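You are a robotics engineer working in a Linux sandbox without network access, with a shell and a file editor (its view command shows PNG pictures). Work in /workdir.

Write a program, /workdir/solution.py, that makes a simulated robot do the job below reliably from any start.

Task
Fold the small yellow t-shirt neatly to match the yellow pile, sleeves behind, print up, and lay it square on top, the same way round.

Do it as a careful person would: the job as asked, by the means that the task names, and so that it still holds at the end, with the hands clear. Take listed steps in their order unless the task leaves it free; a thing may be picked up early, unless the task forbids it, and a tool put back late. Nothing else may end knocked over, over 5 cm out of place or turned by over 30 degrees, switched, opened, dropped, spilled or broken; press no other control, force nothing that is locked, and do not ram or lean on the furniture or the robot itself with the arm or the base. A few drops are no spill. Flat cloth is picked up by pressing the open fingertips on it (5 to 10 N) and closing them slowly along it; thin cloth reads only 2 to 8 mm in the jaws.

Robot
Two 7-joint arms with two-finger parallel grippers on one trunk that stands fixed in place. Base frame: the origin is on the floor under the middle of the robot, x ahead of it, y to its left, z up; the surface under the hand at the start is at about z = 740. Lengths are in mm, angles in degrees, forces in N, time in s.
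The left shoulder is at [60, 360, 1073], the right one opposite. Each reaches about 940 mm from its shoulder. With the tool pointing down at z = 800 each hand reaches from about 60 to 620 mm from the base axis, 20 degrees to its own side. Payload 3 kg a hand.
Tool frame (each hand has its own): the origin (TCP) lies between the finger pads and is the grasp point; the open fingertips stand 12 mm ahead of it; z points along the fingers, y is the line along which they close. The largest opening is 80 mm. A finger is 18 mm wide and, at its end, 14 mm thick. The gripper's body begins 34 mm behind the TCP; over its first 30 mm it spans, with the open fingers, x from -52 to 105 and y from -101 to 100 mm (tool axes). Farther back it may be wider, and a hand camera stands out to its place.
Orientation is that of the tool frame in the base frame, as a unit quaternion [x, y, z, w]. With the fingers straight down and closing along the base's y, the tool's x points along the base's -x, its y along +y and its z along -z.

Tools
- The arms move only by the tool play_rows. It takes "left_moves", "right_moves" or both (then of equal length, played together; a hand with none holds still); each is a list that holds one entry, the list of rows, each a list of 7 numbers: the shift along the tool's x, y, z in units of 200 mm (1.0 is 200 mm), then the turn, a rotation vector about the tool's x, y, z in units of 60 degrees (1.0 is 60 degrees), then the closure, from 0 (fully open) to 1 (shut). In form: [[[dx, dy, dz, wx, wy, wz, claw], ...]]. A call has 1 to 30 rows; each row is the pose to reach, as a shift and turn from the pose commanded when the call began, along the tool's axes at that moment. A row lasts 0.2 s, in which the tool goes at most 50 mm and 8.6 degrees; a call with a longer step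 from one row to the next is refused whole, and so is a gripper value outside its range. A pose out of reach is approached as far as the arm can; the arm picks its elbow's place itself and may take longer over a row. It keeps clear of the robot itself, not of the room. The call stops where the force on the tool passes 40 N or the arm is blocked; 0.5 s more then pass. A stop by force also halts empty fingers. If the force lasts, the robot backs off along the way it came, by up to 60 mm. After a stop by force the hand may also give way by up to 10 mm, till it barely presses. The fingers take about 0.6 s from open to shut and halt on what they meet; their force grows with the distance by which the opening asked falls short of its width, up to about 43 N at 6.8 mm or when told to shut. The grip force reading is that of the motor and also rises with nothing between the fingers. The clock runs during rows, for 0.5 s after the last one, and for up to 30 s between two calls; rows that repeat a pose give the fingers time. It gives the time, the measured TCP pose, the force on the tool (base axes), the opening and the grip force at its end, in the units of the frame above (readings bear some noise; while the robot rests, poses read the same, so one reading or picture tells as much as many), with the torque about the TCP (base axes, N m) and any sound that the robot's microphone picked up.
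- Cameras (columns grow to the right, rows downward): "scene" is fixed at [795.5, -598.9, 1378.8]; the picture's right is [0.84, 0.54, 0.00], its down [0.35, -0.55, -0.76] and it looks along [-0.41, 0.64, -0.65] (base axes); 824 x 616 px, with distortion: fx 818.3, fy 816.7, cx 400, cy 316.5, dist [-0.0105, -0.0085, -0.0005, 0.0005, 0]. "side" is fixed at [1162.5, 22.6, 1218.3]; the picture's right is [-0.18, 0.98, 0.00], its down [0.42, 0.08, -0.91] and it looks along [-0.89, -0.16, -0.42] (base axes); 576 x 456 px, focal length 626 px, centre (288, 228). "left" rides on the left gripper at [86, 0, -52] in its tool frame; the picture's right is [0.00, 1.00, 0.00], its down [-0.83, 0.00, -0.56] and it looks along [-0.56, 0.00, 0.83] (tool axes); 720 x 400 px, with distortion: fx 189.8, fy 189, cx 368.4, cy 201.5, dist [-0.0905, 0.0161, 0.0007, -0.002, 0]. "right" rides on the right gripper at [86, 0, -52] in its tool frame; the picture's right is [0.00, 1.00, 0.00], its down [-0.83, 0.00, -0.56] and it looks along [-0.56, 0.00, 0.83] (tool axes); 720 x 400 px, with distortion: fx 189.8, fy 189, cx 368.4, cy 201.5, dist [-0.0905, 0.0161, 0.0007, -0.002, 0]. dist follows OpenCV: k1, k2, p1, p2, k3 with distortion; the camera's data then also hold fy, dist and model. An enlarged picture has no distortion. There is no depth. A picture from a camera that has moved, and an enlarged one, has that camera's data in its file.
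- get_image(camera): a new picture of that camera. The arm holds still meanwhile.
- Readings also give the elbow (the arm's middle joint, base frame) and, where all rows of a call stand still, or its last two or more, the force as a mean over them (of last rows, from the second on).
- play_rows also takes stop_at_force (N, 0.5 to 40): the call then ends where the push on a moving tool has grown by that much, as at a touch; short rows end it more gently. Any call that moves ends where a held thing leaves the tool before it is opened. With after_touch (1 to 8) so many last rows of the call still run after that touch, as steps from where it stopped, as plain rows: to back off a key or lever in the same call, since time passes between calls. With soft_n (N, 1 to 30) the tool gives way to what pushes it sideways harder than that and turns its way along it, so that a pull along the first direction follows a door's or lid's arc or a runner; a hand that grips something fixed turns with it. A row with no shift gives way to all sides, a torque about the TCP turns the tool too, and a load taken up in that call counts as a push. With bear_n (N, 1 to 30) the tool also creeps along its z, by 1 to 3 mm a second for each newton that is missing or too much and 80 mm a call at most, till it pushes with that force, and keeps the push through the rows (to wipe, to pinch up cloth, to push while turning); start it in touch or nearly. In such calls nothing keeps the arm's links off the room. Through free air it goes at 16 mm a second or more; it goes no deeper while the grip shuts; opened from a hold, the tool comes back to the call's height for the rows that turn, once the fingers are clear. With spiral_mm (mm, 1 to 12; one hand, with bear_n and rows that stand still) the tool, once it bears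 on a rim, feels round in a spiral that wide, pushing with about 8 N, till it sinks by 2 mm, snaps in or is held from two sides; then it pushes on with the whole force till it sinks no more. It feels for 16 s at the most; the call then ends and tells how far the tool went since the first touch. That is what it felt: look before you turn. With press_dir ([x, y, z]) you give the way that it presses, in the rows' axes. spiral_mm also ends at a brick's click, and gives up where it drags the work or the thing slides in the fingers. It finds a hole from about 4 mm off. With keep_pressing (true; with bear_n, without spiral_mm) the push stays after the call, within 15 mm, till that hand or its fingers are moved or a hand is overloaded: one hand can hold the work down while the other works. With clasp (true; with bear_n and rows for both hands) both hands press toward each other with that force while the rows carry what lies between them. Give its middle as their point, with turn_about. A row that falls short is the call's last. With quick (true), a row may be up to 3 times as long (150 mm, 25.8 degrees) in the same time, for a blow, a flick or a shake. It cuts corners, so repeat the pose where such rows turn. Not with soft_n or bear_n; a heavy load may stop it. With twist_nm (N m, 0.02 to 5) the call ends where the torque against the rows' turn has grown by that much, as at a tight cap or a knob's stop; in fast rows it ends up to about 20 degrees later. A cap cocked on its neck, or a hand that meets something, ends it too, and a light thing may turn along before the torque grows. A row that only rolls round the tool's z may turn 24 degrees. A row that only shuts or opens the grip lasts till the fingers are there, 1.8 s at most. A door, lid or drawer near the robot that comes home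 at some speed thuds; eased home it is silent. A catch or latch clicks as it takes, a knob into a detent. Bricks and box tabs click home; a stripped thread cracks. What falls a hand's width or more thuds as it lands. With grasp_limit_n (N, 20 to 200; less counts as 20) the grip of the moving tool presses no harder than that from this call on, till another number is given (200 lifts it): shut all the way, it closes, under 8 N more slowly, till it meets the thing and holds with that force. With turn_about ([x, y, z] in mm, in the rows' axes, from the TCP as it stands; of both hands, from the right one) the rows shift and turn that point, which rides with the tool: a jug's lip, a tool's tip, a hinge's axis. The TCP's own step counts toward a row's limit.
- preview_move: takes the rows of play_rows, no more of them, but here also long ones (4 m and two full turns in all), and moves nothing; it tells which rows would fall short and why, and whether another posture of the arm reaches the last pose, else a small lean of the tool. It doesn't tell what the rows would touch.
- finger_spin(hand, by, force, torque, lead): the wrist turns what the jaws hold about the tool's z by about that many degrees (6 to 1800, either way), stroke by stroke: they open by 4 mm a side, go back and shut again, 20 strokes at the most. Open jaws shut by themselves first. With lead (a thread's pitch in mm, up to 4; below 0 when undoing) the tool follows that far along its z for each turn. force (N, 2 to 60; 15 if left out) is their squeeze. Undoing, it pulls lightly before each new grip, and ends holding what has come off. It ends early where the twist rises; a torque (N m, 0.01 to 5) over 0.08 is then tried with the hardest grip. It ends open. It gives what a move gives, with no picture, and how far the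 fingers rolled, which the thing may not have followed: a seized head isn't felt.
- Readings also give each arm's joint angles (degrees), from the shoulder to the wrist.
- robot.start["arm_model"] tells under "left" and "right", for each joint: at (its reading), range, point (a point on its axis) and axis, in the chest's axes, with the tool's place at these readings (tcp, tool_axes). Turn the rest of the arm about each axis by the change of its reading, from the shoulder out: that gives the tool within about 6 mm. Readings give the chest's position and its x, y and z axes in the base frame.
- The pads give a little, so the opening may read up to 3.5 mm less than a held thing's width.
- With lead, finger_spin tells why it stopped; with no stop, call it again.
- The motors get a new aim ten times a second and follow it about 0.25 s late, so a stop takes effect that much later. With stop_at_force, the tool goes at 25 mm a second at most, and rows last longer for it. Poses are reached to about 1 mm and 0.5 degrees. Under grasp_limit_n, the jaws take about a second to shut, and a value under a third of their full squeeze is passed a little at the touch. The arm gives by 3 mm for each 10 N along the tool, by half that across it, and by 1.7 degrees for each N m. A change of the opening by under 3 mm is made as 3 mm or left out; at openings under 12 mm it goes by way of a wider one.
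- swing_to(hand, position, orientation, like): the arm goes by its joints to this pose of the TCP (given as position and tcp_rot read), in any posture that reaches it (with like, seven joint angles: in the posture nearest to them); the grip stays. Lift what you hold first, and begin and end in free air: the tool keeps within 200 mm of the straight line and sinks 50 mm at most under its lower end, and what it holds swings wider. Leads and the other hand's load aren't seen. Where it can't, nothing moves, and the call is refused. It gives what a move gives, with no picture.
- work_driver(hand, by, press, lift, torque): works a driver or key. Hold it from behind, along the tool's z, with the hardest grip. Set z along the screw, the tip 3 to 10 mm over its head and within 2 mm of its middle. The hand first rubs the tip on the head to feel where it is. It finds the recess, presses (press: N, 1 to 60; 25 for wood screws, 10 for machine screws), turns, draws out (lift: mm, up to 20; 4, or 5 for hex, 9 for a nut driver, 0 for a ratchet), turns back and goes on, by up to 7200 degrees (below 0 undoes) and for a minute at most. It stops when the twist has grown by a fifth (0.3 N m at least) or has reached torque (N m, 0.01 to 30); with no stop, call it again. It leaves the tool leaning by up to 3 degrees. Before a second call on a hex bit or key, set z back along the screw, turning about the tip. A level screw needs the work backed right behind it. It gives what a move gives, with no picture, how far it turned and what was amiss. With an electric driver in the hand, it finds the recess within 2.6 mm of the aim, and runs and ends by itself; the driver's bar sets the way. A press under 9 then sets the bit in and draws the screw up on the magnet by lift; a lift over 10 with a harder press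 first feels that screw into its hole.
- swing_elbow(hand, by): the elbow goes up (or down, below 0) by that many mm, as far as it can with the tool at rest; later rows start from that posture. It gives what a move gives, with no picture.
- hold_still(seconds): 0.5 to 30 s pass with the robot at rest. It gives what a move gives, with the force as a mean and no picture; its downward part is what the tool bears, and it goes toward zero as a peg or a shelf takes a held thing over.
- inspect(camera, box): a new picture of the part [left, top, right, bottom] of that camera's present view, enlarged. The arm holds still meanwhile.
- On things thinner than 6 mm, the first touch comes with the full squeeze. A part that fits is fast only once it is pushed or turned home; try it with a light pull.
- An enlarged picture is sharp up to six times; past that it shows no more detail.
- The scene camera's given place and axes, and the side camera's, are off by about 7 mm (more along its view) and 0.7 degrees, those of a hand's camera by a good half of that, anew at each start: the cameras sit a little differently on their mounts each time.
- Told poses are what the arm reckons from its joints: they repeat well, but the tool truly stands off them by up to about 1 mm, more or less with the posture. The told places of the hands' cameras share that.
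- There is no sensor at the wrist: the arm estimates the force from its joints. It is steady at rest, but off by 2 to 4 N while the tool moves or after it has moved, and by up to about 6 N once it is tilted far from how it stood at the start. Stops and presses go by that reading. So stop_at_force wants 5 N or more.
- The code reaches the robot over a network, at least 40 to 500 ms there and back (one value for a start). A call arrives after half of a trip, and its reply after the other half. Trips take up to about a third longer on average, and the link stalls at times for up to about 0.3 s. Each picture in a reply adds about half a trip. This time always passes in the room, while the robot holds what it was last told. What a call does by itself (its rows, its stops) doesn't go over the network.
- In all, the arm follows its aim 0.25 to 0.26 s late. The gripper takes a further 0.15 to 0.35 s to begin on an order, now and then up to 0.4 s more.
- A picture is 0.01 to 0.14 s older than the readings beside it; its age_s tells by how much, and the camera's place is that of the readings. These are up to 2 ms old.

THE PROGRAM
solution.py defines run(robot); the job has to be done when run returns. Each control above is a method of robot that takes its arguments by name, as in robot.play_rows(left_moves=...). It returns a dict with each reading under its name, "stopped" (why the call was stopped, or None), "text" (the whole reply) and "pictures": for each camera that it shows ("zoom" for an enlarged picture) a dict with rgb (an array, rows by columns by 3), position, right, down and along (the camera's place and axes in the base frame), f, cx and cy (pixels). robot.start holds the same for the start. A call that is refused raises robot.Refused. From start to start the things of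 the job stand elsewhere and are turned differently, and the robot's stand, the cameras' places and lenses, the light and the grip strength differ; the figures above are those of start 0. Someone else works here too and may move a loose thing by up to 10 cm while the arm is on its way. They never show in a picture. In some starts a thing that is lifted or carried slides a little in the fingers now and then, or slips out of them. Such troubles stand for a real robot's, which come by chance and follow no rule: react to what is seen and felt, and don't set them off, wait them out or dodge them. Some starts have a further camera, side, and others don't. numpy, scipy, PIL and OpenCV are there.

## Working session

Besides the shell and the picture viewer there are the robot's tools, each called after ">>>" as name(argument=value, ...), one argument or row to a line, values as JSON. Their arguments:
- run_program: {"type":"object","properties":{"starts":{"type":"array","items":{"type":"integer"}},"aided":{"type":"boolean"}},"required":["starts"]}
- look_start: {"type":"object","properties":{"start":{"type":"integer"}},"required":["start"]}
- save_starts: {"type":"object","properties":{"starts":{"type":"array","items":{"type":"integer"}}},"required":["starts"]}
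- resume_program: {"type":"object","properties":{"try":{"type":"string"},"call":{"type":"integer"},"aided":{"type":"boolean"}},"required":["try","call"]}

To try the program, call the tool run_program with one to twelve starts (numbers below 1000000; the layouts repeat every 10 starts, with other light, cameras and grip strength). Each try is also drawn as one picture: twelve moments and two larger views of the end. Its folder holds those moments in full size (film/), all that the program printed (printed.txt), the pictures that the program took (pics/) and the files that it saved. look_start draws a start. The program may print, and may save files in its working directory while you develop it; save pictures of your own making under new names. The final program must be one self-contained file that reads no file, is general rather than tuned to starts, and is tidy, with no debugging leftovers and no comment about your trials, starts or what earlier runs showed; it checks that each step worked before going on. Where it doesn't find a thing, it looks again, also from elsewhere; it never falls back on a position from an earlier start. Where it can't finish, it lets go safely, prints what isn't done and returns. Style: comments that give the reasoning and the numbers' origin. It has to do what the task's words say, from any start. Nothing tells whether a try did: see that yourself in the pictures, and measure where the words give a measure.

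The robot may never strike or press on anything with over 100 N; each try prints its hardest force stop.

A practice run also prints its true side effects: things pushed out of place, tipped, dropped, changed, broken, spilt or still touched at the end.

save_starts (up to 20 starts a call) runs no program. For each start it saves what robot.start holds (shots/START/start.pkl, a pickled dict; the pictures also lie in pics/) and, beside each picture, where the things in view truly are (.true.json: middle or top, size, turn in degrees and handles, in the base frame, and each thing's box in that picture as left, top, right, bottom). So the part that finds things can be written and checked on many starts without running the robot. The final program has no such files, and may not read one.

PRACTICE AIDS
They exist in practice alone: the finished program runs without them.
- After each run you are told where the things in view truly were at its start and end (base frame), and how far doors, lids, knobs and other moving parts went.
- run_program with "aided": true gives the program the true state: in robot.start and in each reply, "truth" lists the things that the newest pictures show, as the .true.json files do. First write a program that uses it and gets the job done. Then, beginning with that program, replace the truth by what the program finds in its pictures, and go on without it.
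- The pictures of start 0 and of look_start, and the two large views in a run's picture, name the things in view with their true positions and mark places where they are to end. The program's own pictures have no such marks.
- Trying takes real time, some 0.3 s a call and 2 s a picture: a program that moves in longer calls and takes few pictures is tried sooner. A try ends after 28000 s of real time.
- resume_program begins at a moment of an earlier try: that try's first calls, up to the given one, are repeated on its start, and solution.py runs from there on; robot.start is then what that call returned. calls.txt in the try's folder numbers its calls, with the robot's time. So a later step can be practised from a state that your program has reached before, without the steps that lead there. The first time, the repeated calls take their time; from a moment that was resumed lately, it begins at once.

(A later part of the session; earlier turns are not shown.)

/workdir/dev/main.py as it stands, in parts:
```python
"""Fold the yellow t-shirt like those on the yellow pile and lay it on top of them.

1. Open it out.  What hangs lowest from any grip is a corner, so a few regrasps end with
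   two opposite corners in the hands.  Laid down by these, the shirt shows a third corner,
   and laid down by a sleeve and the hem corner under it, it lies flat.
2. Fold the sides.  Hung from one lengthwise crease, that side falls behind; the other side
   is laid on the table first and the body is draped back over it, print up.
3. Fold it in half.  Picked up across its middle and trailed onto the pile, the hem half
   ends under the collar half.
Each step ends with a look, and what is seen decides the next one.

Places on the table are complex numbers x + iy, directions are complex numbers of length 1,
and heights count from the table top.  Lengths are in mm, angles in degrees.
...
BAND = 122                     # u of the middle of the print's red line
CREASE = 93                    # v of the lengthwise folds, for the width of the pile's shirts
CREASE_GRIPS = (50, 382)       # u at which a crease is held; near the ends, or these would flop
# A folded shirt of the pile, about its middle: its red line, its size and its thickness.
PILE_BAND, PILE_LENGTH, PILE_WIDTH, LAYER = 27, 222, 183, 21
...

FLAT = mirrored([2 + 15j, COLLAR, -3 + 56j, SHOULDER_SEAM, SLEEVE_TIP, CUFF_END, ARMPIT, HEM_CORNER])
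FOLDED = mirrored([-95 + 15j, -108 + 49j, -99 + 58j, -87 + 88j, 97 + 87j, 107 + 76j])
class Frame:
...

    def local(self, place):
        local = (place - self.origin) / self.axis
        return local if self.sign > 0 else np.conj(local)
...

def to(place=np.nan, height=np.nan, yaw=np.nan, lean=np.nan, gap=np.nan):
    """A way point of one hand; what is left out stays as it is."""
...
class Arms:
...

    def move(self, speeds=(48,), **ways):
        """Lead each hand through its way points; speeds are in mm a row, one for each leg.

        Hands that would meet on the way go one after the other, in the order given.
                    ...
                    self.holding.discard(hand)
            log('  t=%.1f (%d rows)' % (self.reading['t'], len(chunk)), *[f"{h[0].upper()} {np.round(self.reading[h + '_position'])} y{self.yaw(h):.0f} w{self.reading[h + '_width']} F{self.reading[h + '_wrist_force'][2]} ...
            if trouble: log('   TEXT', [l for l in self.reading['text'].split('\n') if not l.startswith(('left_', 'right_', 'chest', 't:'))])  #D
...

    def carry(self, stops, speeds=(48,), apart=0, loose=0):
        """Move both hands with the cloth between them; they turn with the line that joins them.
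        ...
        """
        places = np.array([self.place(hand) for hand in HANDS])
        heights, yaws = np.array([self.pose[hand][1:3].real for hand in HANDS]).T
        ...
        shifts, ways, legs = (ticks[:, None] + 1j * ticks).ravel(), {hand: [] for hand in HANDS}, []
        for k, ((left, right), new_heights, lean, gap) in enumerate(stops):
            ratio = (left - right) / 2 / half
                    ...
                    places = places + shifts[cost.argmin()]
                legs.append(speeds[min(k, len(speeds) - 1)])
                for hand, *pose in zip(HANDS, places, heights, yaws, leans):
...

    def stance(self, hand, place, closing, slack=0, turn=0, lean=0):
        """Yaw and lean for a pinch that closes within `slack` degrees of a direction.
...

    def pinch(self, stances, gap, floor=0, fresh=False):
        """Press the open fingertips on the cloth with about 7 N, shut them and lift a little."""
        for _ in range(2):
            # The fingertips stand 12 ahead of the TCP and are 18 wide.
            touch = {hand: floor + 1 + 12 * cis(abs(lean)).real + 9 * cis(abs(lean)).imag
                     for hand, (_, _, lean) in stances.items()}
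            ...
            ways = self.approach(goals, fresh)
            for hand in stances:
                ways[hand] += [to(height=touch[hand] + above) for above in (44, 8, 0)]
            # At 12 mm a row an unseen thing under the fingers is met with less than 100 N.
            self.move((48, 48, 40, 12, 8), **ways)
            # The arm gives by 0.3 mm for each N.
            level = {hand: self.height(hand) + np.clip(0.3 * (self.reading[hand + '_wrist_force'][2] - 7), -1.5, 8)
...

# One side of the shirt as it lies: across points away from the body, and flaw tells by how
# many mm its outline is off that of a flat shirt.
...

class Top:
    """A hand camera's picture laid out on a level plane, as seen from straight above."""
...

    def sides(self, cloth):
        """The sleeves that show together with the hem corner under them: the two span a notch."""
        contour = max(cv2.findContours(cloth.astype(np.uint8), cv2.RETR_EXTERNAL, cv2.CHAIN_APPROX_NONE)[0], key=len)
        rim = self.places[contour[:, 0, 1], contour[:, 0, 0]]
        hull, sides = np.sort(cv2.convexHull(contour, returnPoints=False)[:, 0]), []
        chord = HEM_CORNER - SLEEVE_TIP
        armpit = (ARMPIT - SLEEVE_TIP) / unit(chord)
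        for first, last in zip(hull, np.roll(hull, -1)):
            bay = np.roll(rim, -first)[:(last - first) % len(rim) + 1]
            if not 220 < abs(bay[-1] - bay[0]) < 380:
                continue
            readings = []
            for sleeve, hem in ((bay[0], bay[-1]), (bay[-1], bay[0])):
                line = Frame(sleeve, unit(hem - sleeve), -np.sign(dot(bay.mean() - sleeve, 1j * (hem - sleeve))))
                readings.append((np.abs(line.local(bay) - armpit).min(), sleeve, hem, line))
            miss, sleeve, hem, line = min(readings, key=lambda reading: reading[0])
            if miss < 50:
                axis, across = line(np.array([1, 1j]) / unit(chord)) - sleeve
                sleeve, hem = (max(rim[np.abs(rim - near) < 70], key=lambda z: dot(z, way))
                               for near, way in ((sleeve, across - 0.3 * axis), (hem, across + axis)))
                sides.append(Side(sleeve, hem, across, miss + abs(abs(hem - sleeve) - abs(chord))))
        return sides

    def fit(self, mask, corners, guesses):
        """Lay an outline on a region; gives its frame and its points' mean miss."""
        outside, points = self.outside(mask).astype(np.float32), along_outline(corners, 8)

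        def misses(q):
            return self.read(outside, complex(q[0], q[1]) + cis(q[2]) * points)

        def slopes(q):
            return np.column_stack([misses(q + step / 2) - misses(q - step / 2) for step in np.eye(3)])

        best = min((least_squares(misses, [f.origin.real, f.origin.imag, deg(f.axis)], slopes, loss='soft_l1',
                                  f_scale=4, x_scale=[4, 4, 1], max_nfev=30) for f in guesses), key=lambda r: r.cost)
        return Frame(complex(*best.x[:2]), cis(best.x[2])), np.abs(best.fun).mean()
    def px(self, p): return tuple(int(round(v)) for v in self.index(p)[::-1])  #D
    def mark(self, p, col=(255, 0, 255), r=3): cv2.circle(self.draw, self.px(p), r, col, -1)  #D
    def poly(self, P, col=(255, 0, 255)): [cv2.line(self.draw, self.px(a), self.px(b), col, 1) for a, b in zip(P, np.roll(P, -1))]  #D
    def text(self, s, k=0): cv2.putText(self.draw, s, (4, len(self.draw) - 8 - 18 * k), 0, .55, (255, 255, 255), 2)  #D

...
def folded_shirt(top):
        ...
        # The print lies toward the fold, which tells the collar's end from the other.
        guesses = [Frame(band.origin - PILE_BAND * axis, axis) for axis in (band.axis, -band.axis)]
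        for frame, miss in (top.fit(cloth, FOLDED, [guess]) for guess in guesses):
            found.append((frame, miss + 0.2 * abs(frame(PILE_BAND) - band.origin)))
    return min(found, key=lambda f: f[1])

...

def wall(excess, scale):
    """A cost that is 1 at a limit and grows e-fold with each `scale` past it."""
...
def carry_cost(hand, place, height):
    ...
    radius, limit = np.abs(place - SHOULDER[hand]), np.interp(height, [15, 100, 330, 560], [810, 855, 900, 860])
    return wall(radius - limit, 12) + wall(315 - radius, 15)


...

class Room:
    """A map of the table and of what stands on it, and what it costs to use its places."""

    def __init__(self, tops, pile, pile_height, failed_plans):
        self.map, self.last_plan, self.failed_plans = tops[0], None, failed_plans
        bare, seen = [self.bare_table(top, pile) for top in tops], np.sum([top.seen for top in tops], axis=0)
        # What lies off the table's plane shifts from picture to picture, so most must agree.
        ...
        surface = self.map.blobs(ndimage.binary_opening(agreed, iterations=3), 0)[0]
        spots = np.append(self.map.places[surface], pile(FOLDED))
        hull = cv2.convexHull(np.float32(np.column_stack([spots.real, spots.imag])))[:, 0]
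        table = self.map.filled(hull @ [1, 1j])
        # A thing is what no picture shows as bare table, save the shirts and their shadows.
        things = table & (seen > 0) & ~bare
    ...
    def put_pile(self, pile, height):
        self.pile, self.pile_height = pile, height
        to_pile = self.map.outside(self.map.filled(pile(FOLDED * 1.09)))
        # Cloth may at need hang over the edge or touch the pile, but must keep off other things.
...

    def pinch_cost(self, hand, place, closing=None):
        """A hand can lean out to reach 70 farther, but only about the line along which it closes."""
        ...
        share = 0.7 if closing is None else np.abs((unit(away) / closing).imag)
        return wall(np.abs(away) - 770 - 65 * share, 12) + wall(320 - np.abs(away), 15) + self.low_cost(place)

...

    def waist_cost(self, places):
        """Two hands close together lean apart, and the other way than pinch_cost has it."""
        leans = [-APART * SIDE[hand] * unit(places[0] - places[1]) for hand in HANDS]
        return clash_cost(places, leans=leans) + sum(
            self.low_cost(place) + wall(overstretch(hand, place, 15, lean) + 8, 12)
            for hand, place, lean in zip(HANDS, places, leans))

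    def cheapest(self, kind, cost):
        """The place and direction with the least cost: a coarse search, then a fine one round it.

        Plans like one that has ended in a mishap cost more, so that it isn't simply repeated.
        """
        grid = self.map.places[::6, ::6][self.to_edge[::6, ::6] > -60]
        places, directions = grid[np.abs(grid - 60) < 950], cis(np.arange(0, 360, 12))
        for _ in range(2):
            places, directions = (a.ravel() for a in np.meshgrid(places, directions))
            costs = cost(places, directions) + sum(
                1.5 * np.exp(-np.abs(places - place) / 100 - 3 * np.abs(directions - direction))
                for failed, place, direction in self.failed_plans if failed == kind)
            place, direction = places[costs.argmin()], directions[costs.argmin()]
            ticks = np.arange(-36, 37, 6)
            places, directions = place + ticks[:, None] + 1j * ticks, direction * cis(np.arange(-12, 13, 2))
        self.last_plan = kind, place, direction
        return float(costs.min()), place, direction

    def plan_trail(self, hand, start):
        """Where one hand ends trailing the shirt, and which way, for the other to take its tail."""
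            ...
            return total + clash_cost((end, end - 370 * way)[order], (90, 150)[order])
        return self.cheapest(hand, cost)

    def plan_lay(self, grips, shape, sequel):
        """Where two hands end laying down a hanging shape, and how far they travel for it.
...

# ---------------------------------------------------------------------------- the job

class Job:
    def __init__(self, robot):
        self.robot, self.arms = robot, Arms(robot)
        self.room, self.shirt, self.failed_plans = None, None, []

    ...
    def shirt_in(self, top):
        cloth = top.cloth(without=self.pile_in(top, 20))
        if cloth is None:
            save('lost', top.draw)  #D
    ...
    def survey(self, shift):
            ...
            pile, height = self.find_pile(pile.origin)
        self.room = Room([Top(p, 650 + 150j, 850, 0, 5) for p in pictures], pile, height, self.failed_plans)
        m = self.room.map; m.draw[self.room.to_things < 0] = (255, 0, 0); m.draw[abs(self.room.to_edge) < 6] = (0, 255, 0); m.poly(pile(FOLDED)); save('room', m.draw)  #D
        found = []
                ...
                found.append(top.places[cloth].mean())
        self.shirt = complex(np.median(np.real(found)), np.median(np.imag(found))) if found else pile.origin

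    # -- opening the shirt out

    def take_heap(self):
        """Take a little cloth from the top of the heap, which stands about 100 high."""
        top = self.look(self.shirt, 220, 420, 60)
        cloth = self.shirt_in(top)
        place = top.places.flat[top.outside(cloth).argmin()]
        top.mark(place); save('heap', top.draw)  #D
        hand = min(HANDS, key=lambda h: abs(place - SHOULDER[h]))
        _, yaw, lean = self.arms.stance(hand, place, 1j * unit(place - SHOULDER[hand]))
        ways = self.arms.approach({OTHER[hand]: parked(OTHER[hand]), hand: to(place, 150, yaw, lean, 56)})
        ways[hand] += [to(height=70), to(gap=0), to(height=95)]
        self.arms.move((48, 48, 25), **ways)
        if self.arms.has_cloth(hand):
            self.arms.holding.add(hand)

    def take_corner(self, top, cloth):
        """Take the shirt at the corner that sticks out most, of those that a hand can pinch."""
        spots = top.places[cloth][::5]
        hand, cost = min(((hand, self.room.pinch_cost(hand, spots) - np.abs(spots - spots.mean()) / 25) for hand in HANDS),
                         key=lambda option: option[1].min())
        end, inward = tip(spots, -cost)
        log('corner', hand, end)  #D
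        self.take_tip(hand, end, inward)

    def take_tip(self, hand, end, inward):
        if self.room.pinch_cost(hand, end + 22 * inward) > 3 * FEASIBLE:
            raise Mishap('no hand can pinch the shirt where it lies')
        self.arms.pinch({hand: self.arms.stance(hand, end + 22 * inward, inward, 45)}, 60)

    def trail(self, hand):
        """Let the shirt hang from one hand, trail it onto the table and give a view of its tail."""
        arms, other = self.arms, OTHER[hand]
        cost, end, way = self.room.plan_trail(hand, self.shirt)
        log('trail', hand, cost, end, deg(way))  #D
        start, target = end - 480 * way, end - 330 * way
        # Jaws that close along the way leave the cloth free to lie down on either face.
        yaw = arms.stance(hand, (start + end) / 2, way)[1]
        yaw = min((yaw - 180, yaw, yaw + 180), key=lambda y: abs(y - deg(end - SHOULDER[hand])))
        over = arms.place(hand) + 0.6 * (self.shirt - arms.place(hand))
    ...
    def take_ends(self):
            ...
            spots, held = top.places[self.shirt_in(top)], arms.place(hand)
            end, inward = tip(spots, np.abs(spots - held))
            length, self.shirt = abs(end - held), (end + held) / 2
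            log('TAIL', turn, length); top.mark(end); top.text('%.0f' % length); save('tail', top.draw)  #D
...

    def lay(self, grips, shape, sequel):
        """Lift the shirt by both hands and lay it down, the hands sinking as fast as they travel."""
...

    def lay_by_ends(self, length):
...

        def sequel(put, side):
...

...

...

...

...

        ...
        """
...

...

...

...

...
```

View /workdir/w/m.png

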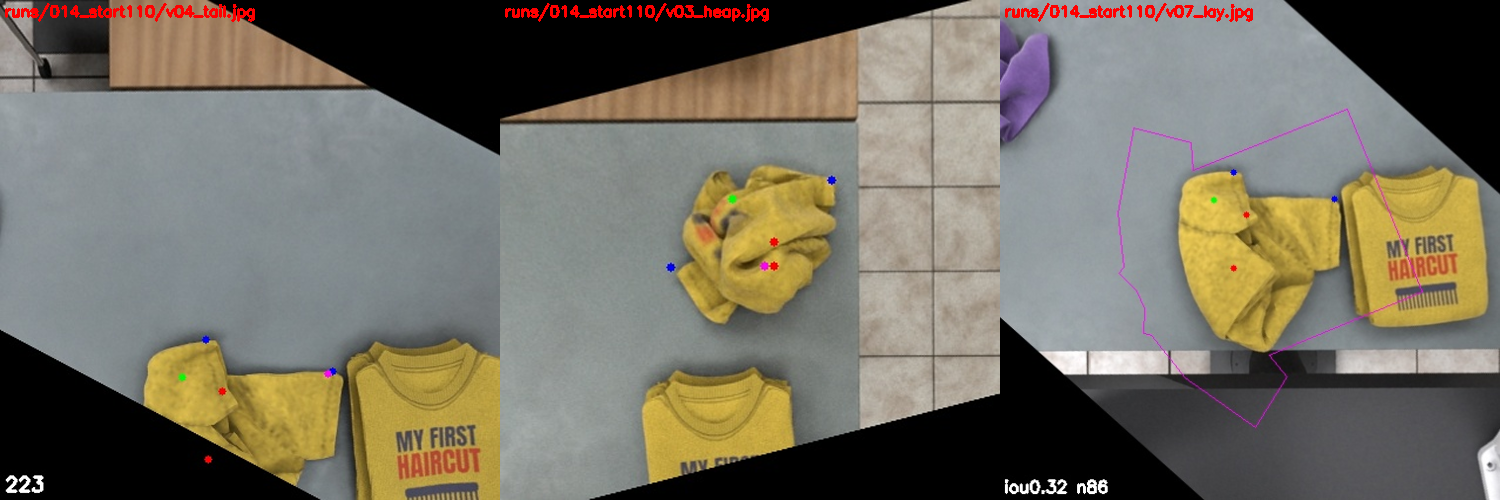

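```bash
cd /workdir; python3 - <<'E'
import sys; sys.path.insert(0,'dev')
from ed import Ed
e=Ed()
e.rep('"""Fold the yellow t-shirt like','Places on the table are complex','''"""Fold the yellow t-shirt like those on the yellow pile and lay it on top of them.

1. Open it out.  What hangs lowest from any grip is a corner, so a few regrasps end with
   two opposite corners in the hands.  Laid down by these, the shirt shows a whole side.
2. Fold the sides.  Hung by that side's sleeve and hem corner it unfurls.  It is laid on its
   print and the held side is turned in.  Taken by this crease and turned like a page over
   the other side, it becomes a strip with the print up and both sleeves behind.
3. Fold it in half.  Picked up across its middle and trailed onto the pile, the hem half
   ends under the collar half.
Each step ends with a look, and what is seen decides the next one.

''')
e.rep("CREASE = 93 ","# A folded shirt of the pile","""# Where the lengthwise folds lie, at the u where they are held.  The strip spreads by about 20
# on its way to the pile, most at the hem, so it is made that much narrower than the pile.
CREASES = np.array([50 + 85j, 382 + 78j])
WAIST = 208                    # u of the cross fold: the pile's length, less the collar's points
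""")
# ---- Frame
e.sub("""    def local(self, place):
        local = (place""","""    def way(self, local):
        return self(local) - self.origin

    def local(self, place):
        local = (place""")
e.sub("""FLAT = mirrored([2""","""def crease_at(u):
    return np.interp(u, CREASES.real, CREASES.imag)


def clipped(points, least=-np.inf, most=np.inf):
    return np.real(points) + 1j * np.clip(np.imag(points), least, most)


FLAT = mirrored([2""")
e.sub('''def to(place=np.nan''','''# A way point of two hands that hold the cloth between them; speed is in mm a row.
Stop = namedtuple('Stop', 'places heights lean gap speed', defaults=(0, 0, 25))


def to(place=np.nan''')
# ---- move with feel
e.sub('''    def move(self, speeds=(48,), **ways):
        """Lead each hand through its way points; speeds are in mm a row, one for each leg.
''','''    def feel_down(self, hand, height):
        """Sink toward a height until the fingers meet something."""
        steps = self.steps({hand: [to(height=height)]}, (6,))
        self.reading = self.robot.play_rows(
            stop_at_force=6, **{hand + '_moves': [[self.row(hand, *step[hand]) for step in steps]]})
        self.take_reading(hand)
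        log('  felt', self.height(hand), self.reading['stopped'], self.reading[hand + '_wrist_force'])  #D

    def move(self, speeds=(48,), **ways):
        """Lead each hand through its way points; speeds are in mm a row, one for each leg.
''')
e.rep("    def carry(self, stops","        places = np.array([self.place(hand) for hand in HANDS])",'''    def carry(self, stops, apart=0, loose=0):
        """Move both hands with the cloth between them; they turn with the line that joins them.

        Stops have the left hand first.  `apart` leans the wrists away from each other.  The way
        through the first `loose` stops may bend to give the arms room.
        """
''')
e.sub("for k, ((left, right), new_heights, lean, gap) in enumerate(stops):","for k, ((left, right), new_heights, lean, gap, speed) in enumerate(stops):")
e.sub("legs.append(speeds[min(k, len(speeds) - 1)])","legs.append(speed)")
e.rep("    def stance(self, hand, place, closing","    def pinch(self, stances","")
e.sub('''    def pinch(self, stances, gap, floor=0, fresh=False):
        """Press the open fingertips on the cloth with about 7 N, shut them and lift a little."""''','''    def pinch(self, stances, gap, floor=0, fresh=False):
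        """Press the open fingertips on the cloth with about 7 N, shut them and lift a little.

        A stance is (place, yaw, lean).  A floor above the table's is felt for.
        """''')
e.sub('''            for hand in stances:
                ways[hand] += [to(height=touch[hand] + above) for above in (44, 8, 0)]
            # At 12 mm a row an unseen thing under the fingers is met with less than 100 N.
            self.move((48, 48, 40, 12, 8), **ways)
''','''            if floor > LAYER:
                self.move(**ways)
                for hand in stances:
                    self.feel_down(hand, touch[hand])
            else:
                for hand in stances:
                    ways[hand] += [to(height=touch[hand] + above) for above in (44, 8, 0)]
                # At 12 mm a row an unseen thing under the fingers is met with less than 100 N.
                self.move((48, 48, 40, 12, 8), **ways)
''')
e.sub("""F{self.reading[h + '_wrist_force'][2]} j3""","""F{np.round(self.reading[h + '_wrist_force']).astype(int).tolist()} j3""")
# ---- sides
e.rep("# One side of the shirt as it lies","class Top:","""# One side of the shirt as it lies: the frame's v points to it, and flaw tells by how many mm
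# its outline is off that of a flat shirt.
Side = namedtuple('Side', 'sleeve hem frame flaw')


""")
e.rep("    def sides(self, cloth):","    def px(self",'''    def sides(self, cloth):
        """The sleeves that show with their shoulder and the hem corner under them, across a notch."""
        contour = max(cv2.findContours(cloth.astype(np.uint8), cv2.RETR_EXTERNAL, cv2.CHAIN_APPROX_NONE)[0], key=len)
        rim, outside = self.places[contour[:, 0, 1], contour[:, 0, 0]], self.outside(cloth)
        hull, sides = np.sort(cv2.convexHull(contour, returnPoints=False)[:, 0]), []
        chord = HEM_CORNER - SLEEVE_TIP
        for first, last in zip(hull, np.roll(hull, -1)):
            bay = np.roll(rim, -first)[:(last - first) % len(rim) + 1]
            if not 220 < abs(bay[-1] - bay[0]) < 380:
                continue
            for sleeve, hem in ((bay[0], bay[-1]), (bay[-1], bay[0])):
                line = Frame(sleeve, unit(hem - sleeve), -np.sign(dot(bay.mean() - sleeve, 1j * (hem - sleeve))))
                frame = Frame(line(-SLEEVE_TIP / unit(chord)), line.way(1 / unit(chord)), line.sign)
                notch = np.abs(bay - frame(ARMPIT)).min()
                shoulder = self.read(outside, frame(np.array([35 + 120j, 20 + 70j]))).mean()
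                sleeve, hem = (max(rim[np.abs(rim - near) < 70], key=lambda z: dot(z, frame.way(way)))
                               for near, way in ((sleeve, -0.3 + 1j), (hem, 1 + 1j)))
                flaw = notch + abs(abs(hem - sleeve) - abs(chord)) + max(shoulder, 0)
                if notch < 50: log('   bay', np.round([sleeve, hem]), 'notch', notch, 'shoulder', shoulder, 'flaw', flaw)  #D
                if notch < 50 and shoulder < 25 and flaw < 85:
                    sides.append(Side(sleeve, hem, frame, flaw))
        return sides

    def fit(self, mask, points, guess):
        """Lay points of an outline on a region's rim; gives their frame and how far outside each is."""
        outside = self.outside(mask).astype(np.float32)

        def frame(q):
            return Frame(complex(q[0], q[1]), cis(q[2]), guess.sign)

        def misses(q):
            return self.read(outside, frame(q)(points))

        def slopes(q):
            return np.column_stack([misses(q + step / 2) - misses(q - step / 2) for step in np.eye(3)])

        best = least_squares(misses, [guess.origin.real, guess.origin.imag, deg(guess.axis)], slopes,
                             loss='soft_l1', f_scale=4, x_scale=[4, 4, 1], max_nfev=30)
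        return frame(best.x), best.fun
''')
e.sub('''        guesses = [Frame(band.origin - PILE_BAND * axis, axis) for axis in (band.axis, -band.axis)]
        for frame, miss in (top.fit(cloth, FOLDED, [guess]) for guess in guesses):
            found.append((frame, miss + 0.2 * abs(frame(PILE_BAND) - band.origin)))
''','''        for axis in (band.axis, -band.axis):
            frame, misses = top.fit(cloth, along_outline(FOLDED, 8), Frame(band.origin - PILE_BAND * axis, axis))
            found.append((frame, np.abs(misses).mean() + 0.2 * abs(frame(PILE_BAND) - band.origin)))
''')
# ---- planning
e.sub('''def wall(excess, scale):''','''def laying(grips, far, cut=0, short=0):
    """Stops by which two hands lay down what hangs from them, sinking as fast as they travel along v.

    The grips and the v of the cloth's `far` end are given as they will lie; the lower hand arrives
    first, and waits.  Beginning late by `cut` crumples that much; `short` leaves that much in the air.
    """
    start, (low, high) = far - 30 + cut, np.sort(grips.imag)
    stops = [Stop(grips.real + 1j * start, grips.imag - far + 60, speed=48)]
    for v in np.unique(np.clip([start, low - 70, low, high - 70, high], start, high - short)):
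        remaining = np.maximum(grips.imag - v, 0)
        heights = np.interp(remaining, [0, 70, high - start], [28, 65, min(high - far + 10, high - start)])
        stops.append(Stop(grips - 1j * remaining, heights, -1j * np.interp(remaining, [0, 140], [20, 0]),
                          speed=34 if len(stops) == 2 else 25))
    return stops


def turning(grips, creases, short=0):
    """Stops that take the grips over to their mirror images, in an arc too flat to drag the rest."""
    radius = grips.imag - creases - 2
    return [Stop(clipped(grips + 1j * radius * (a.real - 1), most=grips.imag.max() - short),
                 28 + 0.62 * radius * a.imag, -20j * a.real, speed=28) for a in cis(np.arange(30, 181, 30))]


def leaving(stop):
    """Stops that let go and slip the lower fingers out from under the cloth's end."""
    beyond = stop.places - 30 * unit(stop.lean)
    return [stop._replace(gap=44), Stop(beyond, stop.heights + 4, stop.lean, 44), Stop(beyond, np.full(2, 150), 0, 44, 48)]


def wall(excess, scale):''')
e.sub('''    return wall(radius - limit, 12) + wall(315 - radius, 15)
''','''    # A leaning hand must keep off the feet of both arms.
    return wall(radius - limit, 12) + wall(325 - radius, 12) + wall(245 - np.abs(place - SHOULDER[OTHER[hand]]), 12)
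''')
e.sub('''    def __init__(self, tops, pile, pile_height, failed_plans):
        self.map, self.last_plan, self.failed_plans = tops[0], None, failed_plans
''','''    def __init__(self, tops, pile, pile_height, earlier=None):
        self.map, self.last_plan, self.failed_plans = tops[0], None, earlier.failed_plans if earlier else []
''')
e.sub('''        spots = np.append(self.map.places[surface], pile(FOLDED))
        hull = cv2.convexHull(np.float32(np.column_stack([spots.real, spots.imag])))[:, 0]
        table = self.map.filled(hull @ [1, 1j])
''','''        # A shirt that lies spread out can hide a whole end of the table, which doesn't move.
        spots = np.concatenate([self.map.places[surface], pile(FOLDED), earlier.corners if earlier else []])
        self.corners = cv2.convexHull(np.float32(np.column_stack([spots.real, spots.imag])))[:, 0] @ [1, 1j]
        table = self.map.filled(self.corners)
''')
e.sub("        to_pile = self.map.outside(self.map.filled(pile(FOLDED * 1.09)))","        self.to_pile = to_pile = self.map.outside(self.map.filled(pile(FOLDED * 1.09)))")
e.sub('''    def pinch_cost(self, hand, place, closing=None):''','''    def pile_cost(self, place, yaw, lean):
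        """For the fingers or the rim of the hand's body, 47 above their tips, coming down on the pile."""
        total, tilt = 0, cis(np.abs(lean))
        for offset, rise in [(z, 0) for z in (42j, -42j)] + [(z, 47) for z in (100j, -100j, 30 + 90j, 30 - 90j, 52, -105)]:
            offset = offset * cis(yaw)
            height = rise and rise * tilt.real + dot(offset, unit(lean)) * tilt.imag
            total += (np.clip(1 - self.map.read(self.to_pile, place + offset) / 12, 0, 2)
                      * np.clip((self.pile_height + 2 - height) / 5, 0, 1))
        return total

    def pinch_cost(self, hand, place, closing=None):''')
e.sub("wall(320 - np.abs(away), 15) + self.low_cost(place)","wall(330 - np.abs(away), 12) + self.low_cost(place)")
e.rep("    def waist_cost(self, places):","    def cheapest(",'''    def waist_cost(self, places):
        """Two hands close together lean apart with their cameras outward, 105 from the fingers."""
        total, leans = 0, [-APART * SIDE[hand] * unit(places[0] - places[1]) for hand in HANDS]
        for hand, place, lean in zip(HANDS, places, leans):
            total += self.low_cost(place) + wall(overstretch(hand, place, 15, lean) + 8, 12)
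            total += wall(25 - self.map.read(self.to_pile, place - 105 * unit(lean)), 12)
        return total + clash_cost(places, leans=leans)

    def way_cost(self, frame, hand, stops):
        """For stops given in a frame, with this hand's place first."""
        total, order = 0, slice(None, None, SIDE[hand])
        for stop in stops:
            places, heights = [frame(z) for z in stop.places[order]], stop.heights[order]
            total += aloft_cost(places, heights, [frame.way(lean) for lean in np.full(2, stop.lean)[order]])
            total += sum(self.low_cost(place) for place, height in zip(places, heights) if height < 70)
        return total

    def page_cost(self, frame, hand):
        """For turning a shirt that lies on its print into a strip, and taking this across its middle."""
        middle = -2j * crease_at(WAIST)
        waist = [frame(WAIST + middle) + side * 62j * frame.axis for side in (-1, 1)]
        strip = [frame(u + middle + v) for u in (0, 130, 270, 400) for v in (-85j, 85j)]
        end = turning(CREASES - 18j, -CREASES.imag)[-1]
        return self.way_cost(frame, hand, [end]) + self.waist_cost(waist) + self.cloth_cost(strip)

''')
e.rep("    def plan_lay(self, grips","# ---------------------------------------------------------------------------- the job",'''    def plan_lay(self, hand, signs, grips, shape, sequel, savings):
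        """Where to lay down a shape that hangs from two grips, the first of them in this hand.

        `sequel` gives the cost of what comes next from the frame in which it will lie.  Where the
        arms can't reach far enough, one of the savings (cut, short) shortens their way.
        """
        far, plans = shape.imag.min(), []
        for cut, short in savings:
            penalty, stops = (cut + short) / 40, laying(grips, far, cut, short)
            if plans and min(plans)[0] < penalty + 1:
                break
            for sign in signs:
                def cost(place, axis):
                    frame = Frame(place - 200 * axis, axis, sign)
                    return (penalty + self.cloth_cost([frame(z) for z in clipped(shape, far + cut)])
                            + self.way_cost(frame, hand, [stops[0], stops[-1]]) + sequel(frame))

                kind = len(shape), hand, sign
                total, place, axis = self.cheapest(kind, cost)
                plans.append((total, len(plans), Plan(total, hand, Frame(place - 200 * axis, axis, sign), stops, short,
                                                      (kind, place, axis))))
        log('  plans', hand, signs, [round(p[0], 1) for p in plans])  #D
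        return min(plans)[2]

    def plan_drape(self, hand, sign, creases=CREASES):
        """Where to lay a shirt that hangs from one crease on its print, to turn it like a page."""
        return self.plan_lay(hand, [sign], creases - 18j, clipped(FLAT, most=85),
                             lambda frame: self.page_cost(frame, hand), [(0, 0), (0, 70), (40, 110)])


''')
e.sub("        self.last_plan = kind, place, direction\n","")
e.sub("        return self.cheapest(hand, cost)\n","""        total, *plan = self.cheapest(hand, cost)
        self.last_plan = (hand, *plan)
        log('trail', hand, total, plan[0], deg(plan[1]))  #D
        return plan
""")
e.sub('''class Room:
    """A map''','''# Where and how two hands lay the shirt down; the mark lets a plan that failed be known again.
Plan = namedtuple('Plan', 'cost hand frame stops short mark')


class Room:
    """A map''')
# ---- job
e.sub("self.room, self.shirt, self.failed_plans = None, None, []","self.room, self.shirt, self.let_go_at, self.stacked = None, None, [], False")
e.sub('''        cloth = top.cloth(without=self.pile_in(top, 20))
        if cloth is None:''','''        pile = self.pile_in(top, -25) & top.seen
        if (pile & ~ndimage.binary_fill_holes(top.yellow | ~top.seen)).sum() * top.mm ** 2 > 6000:
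            save('moved', top.draw)  #D
            raise Mishap('the pile has been moved')
        cloth = top.cloth(without=self.pile_in(top, 20))
        if cloth is None:''')
e.sub("pile, height, self.failed_plans)\n","pile, height, self.room)\n")
e.sub("""        self.shirt = complex(np.median(np.real(found)), np.median(np.imag(found))) if found else pile.origin

    # -- opening the shirt out
""",'''        self.shirt = complex(np.median(np.real(found)), np.median(np.imag(found))) if found else pile.origin
        return bool(found)

    # -- handling

    def stance(self, hand, place, closing, slack=0, turn=0, lean=0):
        """Yaw and lean for a pinch that closes within `slack` degrees of a direction.

        Both fingertips must touch, so the hand leans about the closing line only: by 18
        degrees with the camera going down, by 35 with it going up.  `turn` is still to come.
        """
        off, flip, pitch = np.meshgrid(np.linspace(-slack, slack, 9), 180 * np.arange(-2, 4), np.arange(-18, 36))
        yaws = deg(closing) - 90 + flip + off
        leans = -pitch * cis(yaws)
        cost = (6 * np.maximum(overstretch(hand, place, 13, leans), 0) + np.abs(leans - lean) + np.abs(off)
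                + 0.15 * np.abs(yaws - self.arms.yaw(hand)) + 9 * np.abs(allowed_yaw(hand, place, yaws) - yaws)
                + np.abs(allowed_yaw(hand, place, yaws + turn) - yaws - turn) + 60 * self.room.pile_cost(place, yaws, leans))
        return place, yaws.flat[cost.argmin()], leans.flat[cost.argmin()]

    def pair_cost(self, hand, places, closing=None):
        return self.room.pair_cost(places[::SIDE[hand]], closing)

    def pinch_pair(self, hand, places, closing, slack=0):
        """Pinch two places, the first of them with this hand."""
        left, right = places[::SIDE[hand]]
        self.arms.pinch({h: self.stance(h, place, closing, slack, deg(1j / (left - right)), -8 * SIDE[h] * unit(left - right))
                         for h, place in zip(HANDS, (left, right))}, 48)

    def play(self, frame, hand, stops, lift=True):
        """Lead the hands through stops given in a frame, after lifting the shirt to the first one."""
        order, way = slice(None, None, SIDE[hand]), []
        for stop in stops:
            places = frame(stop.places)
            # Leaning by 20 degrees, a hand's body comes lower than the pile's top.
            share = np.interp(self.room.map.read(self.room.to_pile, places), [100, 130], [0.4, 1])
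            way.append(stop._replace(places=places[order], heights=stop.heights[order], lean=(share * frame.way(stop.lean))[order]))
        if lift:
            held, first = np.array([self.arms.place(h) for h in HANDS]), way[0]
            spread = first.places - first.places.mean()
            over = held.mean() + 0.3 * (self.shirt - held.mean()) + spread * unit(3 * unit((held[0] - held[1]) / spread[0]) + 1)
            way.insert(0, Stop(over, first.heights - 0.4 * first.heights.max(), speed=45))
        self.arms.carry(way, loose=int(lift))
        self.let_go_at = way[-1].places

    def follow(self, plan, more):
        log('lay', plan.cost, plan.hand, plan.frame(200), deg(plan.frame.axis), plan.frame.sign, 'start v', plan.stops[0].places[0].imag, 'short', plan.short)  #D
        self.room.last_plan = plan.mark
        stops = plan.stops + more
        self.play(plan.frame, plan.hand, stops + leaving(stops[-1]))

    # -- opening the shirt out
''')
e.sub("_, yaw, lean = self.arms.stance(hand, place, 1j * unit(place - SHOULDER[hand]))","_, yaw, lean = self.stance(hand, place, 1j * unit(place - SHOULDER[hand]))")
e.rep("    def take_corner(self, top, cloth):","    def trail(self, hand):",'''    def take_from_pile(self):
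        pile = self.room.pile
        hand = min(HANDS, key=lambda h: abs(pile.origin - SHOULDER[h]))
        outward = unit(pile.origin - SHOULDER[hand])
        self.arms.pinch({hand: (pile(-40), deg(outward), 0)}, 60, self.room.pile_height)
        self.shirt = pile.origin

    def take_corner(self, top, cloth):
        """Take a corner that sticks out and can be pinched; not one that was just held to no avail."""
        spots = top.places[cloth][::5]
        merit = np.abs(spots - spots.mean()) / 25 - sum(6 / (1 + wall(np.abs(spots - z) - 110, 20)) for z in self.let_go_at)
        hand, cost = min(((hand, self.room.pinch_cost(hand, spots) - merit) for hand in HANDS), key=lambda o: o[1].min())
        end, inward = tip(spots, -cost)
        log('corner', hand, end); top.mark(end, (0, 255, 255), 5); save('corner', top.draw)  #D
        self.take_tip(hand, end, inward)

    def take_tip(self, hand, end, inward):
        if self.room.pinch_cost(hand, end + 22 * inward) > 3 * FEASIBLE:
            raise Mishap('no hand can pinch the shirt where it lies')
        self.arms.pinch({hand: self.stance(hand, end + 22 * inward, inward, 60)}, 60)

''')
e.sub("""        cost, end, way = self.room.plan_trail(hand, self.shirt)
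        log('trail', hand, cost, end, deg(way))  #D
""","""        end, way = self.room.plan_trail(hand, self.shirt)
""")
e.sub("yaw = arms.stance(hand, (start + end) / 2, way)[1]\n        yaw = min((yaw - 180, yaw, yaw + 180), key=lambda y: abs(y - deg(end - SHOULDER[hand])))",
      "yaw = min(deg(way) + np.arange(-270, 271, 180), key=lambda y: abs(y - deg(end - SHOULDER[hand])))")
e.sub("""            end, inward = tip(spots, np.abs(spots - held))
""","""            hindrance = np.minimum(*[room.pinch_cost(h, spots) for h in HANDS])
            end, inward = tip(spots, np.abs(spots - held) - 8 * np.maximum(hindrance - 2 * FEASIBLE, 0))
""")
e.rep("    def lay(self, grips, shape, sequel):","    def film(self):",'''    def lay_by_ends(self, length):
        """Laid by its longest stretch, the shirt shows a sleeve 300 deep, beside the held hem corner."""
        half = 0.48 * min(length, 460)

        def sequel(frame):
            costs = [np.minimum(*[self.pair_cost(hand, [frame(200 + s * 100 - 280j), frame(200 + s * (half - 10))])
                                  for hand in HANDS]) for s in (1, -1)]
            return np.minimum(*costs) + 0.4 * np.minimum(np.maximum(*costs), FEASIBLE)

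        shape = 200 + np.array([-half, 0, half, 160 - 150j, -150j, -160 - 150j, 100 - 305j, -100 - 305j])
        plan = self.room.plan_lay('left', [1, -1], shape[[0, 2]], shape, sequel, [(0, 0), (70, 0)])
        self.follow(plan, [])
        self.shirt = plan.frame(200 - 135j)

    # -- folding

    def fold_side(self, top, cloth):
        """Hang the shirt by a sleeve's tip and the hem corner under it, lay it on its print and
        turn that side in.  Gives the frame in which it should lie, or None if no side is within reach.

        The hand at the hem is held lower, so that the hem hangs plumb and doesn't fold in.
        """
        room, spots, options = self.room, top.places[cloth], []
        # Where the cloth leaves the fingers: 20 in from each corner, and half the opening more.
        grips = np.array([SLEEVE_TIP + 7 - 43j, HEM_CORNER - 14 - 38j])
        creases, shape = crease_at(grips.real), clipped(np.append(FLAT, [200, 275 + 150j, 275 - 150j, 402]), most=85)
        for side, hand in ((side, hand) for side in top.sides(cloth) for hand in HANDS):
            places = np.array([end + 20 * tip(spots, -np.abs(spots - end))[1] for end in (side.sleeve, side.hem)])
            cost = self.pair_cost(hand, places)
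            log('  side', np.round([side.sleeve, side.hem]), 'flaw', side.flaw, 'cost', cost, hand); top.mark(side.sleeve, (0, 255, 255)); top.mark(side.hem, (255, 255, 255))  #D
            if cost > 2 * FEASIBLE:
                continue
            sign = -side.frame.sign if top.bands(cloth) else side.frame.sign
            elsewhere = room.plan_drape(hand, sign).cost + 1

            def sequel(frame):
                return (room.way_cost(frame, hand, turning(grips, creases)[-1:])
                        + self.pair_cost(hand, [frame(z) for z in CREASES], frame.way(1j))
                        + np.minimum(room.page_cost(frame, hand), elsewhere))

            plan = room.plan_lay(hand, [sign], grips, shape, sequel, [(0, 0), (50, 0), (50, 60), (100, 85)])
            if plan.cost < 3 * FEASIBLE:
                options.append((cost + plan.cost + side.flaw / 10, places, side, plan))
        save('side', top.draw)  #D
        if not options:
            return None
        _, places, side, plan = min(options, key=lambda option: option[0])
        self.pinch_pair(plan.hand, places, side.frame.way(1j), 30)
        self.follow(plan, turning(grips, creases, plan.short))
        self.shirt = plan.frame(190 - 50j)
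        return plan.frame

    def find_crease(self, top, cloth, planned, lenience):
        """If the shirt lies flat with one side turned in: its frame, the crease at the two places
        to take it, and whether the other sleeve lies flat too."""
        points = along_outline(FLAT, 8)
        points = points[points.imag < 62]
        sleeve = (points.imag < -137) & (points.real < 185)
        body = points[~sleeve]
        frame, misses = top.fit(cloth, body[body.real < 400], Frame(planned.origin + top.places[cloth].mean() - planned(185 - 45j), planned.axis, planned.sign))
        misses = np.abs(top.read(top.outside(cloth), frame(points)))
        neck, hem = misses[points.real < 22].mean(), misses[points.real > 400].max()
        seam = misses[(points.real > 185) & (points.real < 390)].max()
        local, us = frame.local(top.places[cloth]), np.arange(50, 351, 50)
        crease = np.array([edges(local, u)[1] for u in us])
        line = np.poly1d(np.polyfit(us, crease, 1))
        end = np.percentile(local.real[np.abs(local.imag - line(380) + 12) < 8], 99.5)
        ends = np.array([CREASES[0].real, min(end, 402) - 20])
        offset = line(ends) - CREASES.imag
        flaws = neck / 8, seam / 18, hem / 24, np.abs(offset).max() / 15, abs(offset[0] - offset[1]) / 20, np.abs(crease - line(us)).max() / 11
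        log('CREASE', 'at', planned.local(frame(200)) - 200, deg(frame.axis / planned.axis) * planned.sign, 'offset', offset, 'flaws', np.array(flaws), 'sleeve', misses[sleeve].max(), 'end', end, crease, 'face up' * len(top.bands(cloth))); top.poly(frame(clipped(FLAT, most=crease_at(FLAT.real)))); top.text(str(offset.round()) + ' %.1f' % max(flaws)); save('crease', top.draw)  #D
        if top.bands(cloth) or max(flaws) > lenience:
            return None
        return frame, ends + 1j * line(ends), misses[sleeve].max() < 35

    def turn_page(self, frame, creases, in_place, sign):
        """Take the shirt by a crease and turn it over its other side, which makes the second crease.

        Where it doesn't lie ready for that, it is first laid on its print anew, in a frame of this sign.
        Gives the strip's frame.
        """
        room, places, options = self.room, frame(creases - 6j), []
        for hand in HANDS:
            cost = self.pair_cost(hand, places, frame.way(1j))
            if cost < 3 * FEASIBLE:
                plan = room.plan_drape(hand, sign, creases)
                options.append((cost + plan.cost + 1, hand, plan))
                if in_place:
                    options.append((cost + room.page_cost(frame, hand), hand, None))
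        log('page', [(round(float(o[0]), 1), o[1], o[2] is None) for o in options])  #D
        if not options:
            raise Mishap("the hands can't take the crease")
        _, hand, plan = min(options, key=lambda option: option[0])
        self.pinch_pair(hand, places, frame.way(1j))
        # Most of the first crease's error is made up for, so that the width comes out right.
        second = -CREASES.imag + 0.8 * (creases.imag - CREASES.imag)
        # The pinch takes up 18 of the cloth.
        stops = turning(creases - 18j, second, plan.short if plan else 0)
        if plan:
            frame = plan.frame
            self.follow(plan, stops)
        else:
            self.play(frame, hand, stops + leaving(stops[-1]), lift=False)
        strip = Frame(frame(2j * second.mean()), frame.axis, -frame.sign)
        self.shirt = strip(200)
        return strip

    def measure_strip(self, planned):
        """The strip's frame (by its print), its two edges at some u, its print's slant and its flaw."""
        top = self.look(planned(200), 250, 430, 10)
        cloth = self.shirt_in(top)
        spots, bands = top.places[cloth], top.bands(cloth)
        if not bands:
            save('strip', top.draw)  #D
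            raise Mishap('the print is not up')
        local, us = planned.local(spots), np.arange(60, 340, 20)
        axis = unit(planned.way(1 + 1j * np.polyfit(us, [edges(local, u).mean() for u in us], 1)[0]))
        frame = Frame(bands[0].origin - BAND * axis, axis, planned.sign)
        local, us = frame.local(spots), np.array([35, 80, 130, WAIST, 290, 365])
        sides = us[:, None] + 1j * np.array([edges(local, u) for u in us])
        slant = planned.sign * deg((bands[0].axis / axis) ** 2) / 2
        excess, ends = np.diff(sides.imag)[:, 0] - 2 * crease_at(us), np.percentile(local.real, [0.1, 99.9])
        flaws = excess.max() / 18, -excess[:4].min() / 18, abs(sides.imag[:3].mean()) / 15, abs(slant) / 9, (ends[1] - 402) / 30
        log('STRIP', planned.local(frame.origin), deg(axis / planned.axis), 'slant', slant, 'ends', ends, 'sides', sides.imag.T.round().tolist(), 'excess', excess.round(), 'flaws', np.array(flaws)); top.poly(frame(mirrored([-13 + 85j, 402 + 78j]))); top.text(str(excess.round())); save('strip', top.draw)  #D
        return frame, sides, slant, max(flaws)

    def make_strip(self, frame, creases, in_place):
        """Turn the page; while the strip is faulty, keep its better crease and make the other anew."""
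        frame, sides, slant, flaw = self.measure_strip(self.turn_page(frame, creases, in_place, frame.sign))
        for lenience in (1, 1.2):
            if flaw < lenience:
                return frame, sides, slant
            distances = np.abs(sides.imag)
            better = np.abs(distances - crease_at(sides.real)).mean(0).argmin()
            frame = Frame(frame.origin, frame.axis, frame.sign * (1 if better else -1))
            creases = CREASES.real + 1j * np.interp(CREASES.real, sides.real[:, 0], distances[:, better])
            frame, sides, slant, flaw = self.measure_strip(self.turn_page(frame, creases, False, -frame.sign))
        if flaw > 1.5:
            raise Mishap("the sides don't fold evenly")
        return frame, sides, slant

    def stack(self, frame, sides, slant):
        """Take the strip across its middle and trail it onto the pile, hem half under."""
        arms, pile, floor = self.arms, self.room.pile, self.room.pile_height
        # Along the lettering, so that a sheared strip hangs square; 18 in from its edges.
        across = sides[3].imag + [18, -18]
        held = frame(WAIST + 1j * across.mean() + 1j * (across - across.mean()) * cis(slant))[::int(frame.sign)]
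        leftward, middle = unit(held[0] - held[1]), held.mean()
        apart = np.array([1, -1]) * abs(held[0] - middle)
        log('waist cost', float(self.room.waist_cost(held)))  #D
        if self.room.waist_cost(held) > 4 * FEASIBLE:
            raise Mishap("the hands can't take the strip")
        # The cameras look outward, where there is room for them.
        arms.pinch({hand: (place, deg(leftward / 1j) - 90 * SIDE[hand], -APART * SIDE[hand] * leftward)
                    for hand, place in zip(HANDS, held)}, 50, 2, fresh=True)
        final = -1j * pile.axis

        def stop(u, height, gap=0, speed=22):
            return Stop(pile(u) + apart * final, floor + height, 0, gap, speed)

        turned = middle + apart * leftward * (final / leftward) ** 0.25
        self.stacked = True
        arms.carry([Stop(held, 110, speed=35), Stop(turned, floor + 255, speed=35), stop(-125, 262, speed=35)], APART + 4, loose=2)
        self.film()  #D
        arms.carry([stop(-132, 241), stop(-112, 209), stop(0, 103), stop(86, 38), stop(86, 32), stop(86, 32, 45),
                    stop(106, 32, 45), stop(106, 150, 45, 40)], APART)
        self.shirt = pile.origin

''')
e.rep("    def check_stack(self):","    def let_go(self):",'''    def check_stack(self):
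        """How far the shirt on the pile is from neat; 1 is as much as may pass."""
        pile = self.room.pile
        top = self.look(pile.origin, 190, 420, self.room.pile_height + 15)
        cloth = top.cloth()
        if cloth is None or not top.bands(cloth):
            return np.inf
        local, band = pile.local(top.places[cloth]), top.bands(cloth)[0]
        ends, sides = np.percentile(local.real, [0.1, 99.9]), np.percentile(local.imag, [0.1, 99.9])
        rims = np.array([edges(local, u) for u in np.arange(-70, 71, 20)])
        flaws = (np.abs(ends - np.array([-1, 1]) * PILE_LENGTH / 2).max() / 20, np.abs(np.abs(sides) - PILE_WIDTH / 2).max() / 20,
                 abs(np.ptp(ends) - PILE_LENGTH) / 18, abs(np.ptp(sides) - PILE_WIDTH) / 20,
                 np.abs(sides - np.median(rims, axis=0)).max() / 14, abs(pile.local(band.origin).imag - sides.mean()) / 18,
                 abs(deg((band.axis / pile.axis) ** 2)) / 2 / 9)
        log('END', ends, sides, 'size', np.ptp(ends).round(), np.ptp(sides).round(), 'band', np.round(pile.local(band.origin)), 'flaws', np.array(flaws), 'top', self.arms.truth and self.arms.truth['top_z']); top.poly(pile(FOLDED)); top.text('%.0fx%.0f %.1f' % (np.ptp(ends), np.ptp(sides), max(flaws))); save('end', top.draw); self.film()  #D
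        return max(flaws)

    # -- the whole

    def attempt(self, number):
        arms, planned, tries = self.arms, None, 0
        if not arms.holding:
            found = self.survey((0, 120j, -120j, -100)[number % 4])
            if self.stacked and not found:
                self.take_from_pile()
            elif number == 0:
                self.take_heap()
        while arms.reading['t'] < TIME_LIMIT:
            if arms.holding:
                self.lay_by_ends(self.take_ends())
                planned = None
            top = self.look(self.shirt, 320, 520)
            cloth = self.shirt_in(top)
            crease = planned and self.find_crease(top, cloth, planned, 0.8 + 0.2 * min(tries, 4))
            if crease:
                strip = self.make_strip(*crease)
                self.room.put_pile(*self.find_pile(self.room.pile.origin))
                self.stack(*strip)
                if self.check_stack() < 1:
                    return True
                self.take_from_pile()
                continue
            tries += 1
            planned = self.fold_side(top, cloth) if tries % 5 else None
            if not planned:
                self.take_corner(top, cloth)
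        return False

''')
e.sub("            self.failed_plans.append(self.room.last_plan)","            self.room.failed_plans.append(self.room.last_plan)")
e.save()
E
grep -n "CREASE\b\|CREASE_GRIPS\|failed_plans" dev/main.py | cut -c1-150
```

```text
668:        self.map, self.last_plan, self.failed_plans = tops[0], None, earlier.failed_plans if earlier else []
762:                for failed, place, direction in self.failed_plans if failed == kind)
1088:        log('CREASE', 'at', planned.local(frame(200)) - 200, deg(frame.axis / planned.axis) * planned.sign, 'offset', offset, 'flaws', np.array(f
1249:            self.room.failed_plans.append(self.room.last_plan)
```

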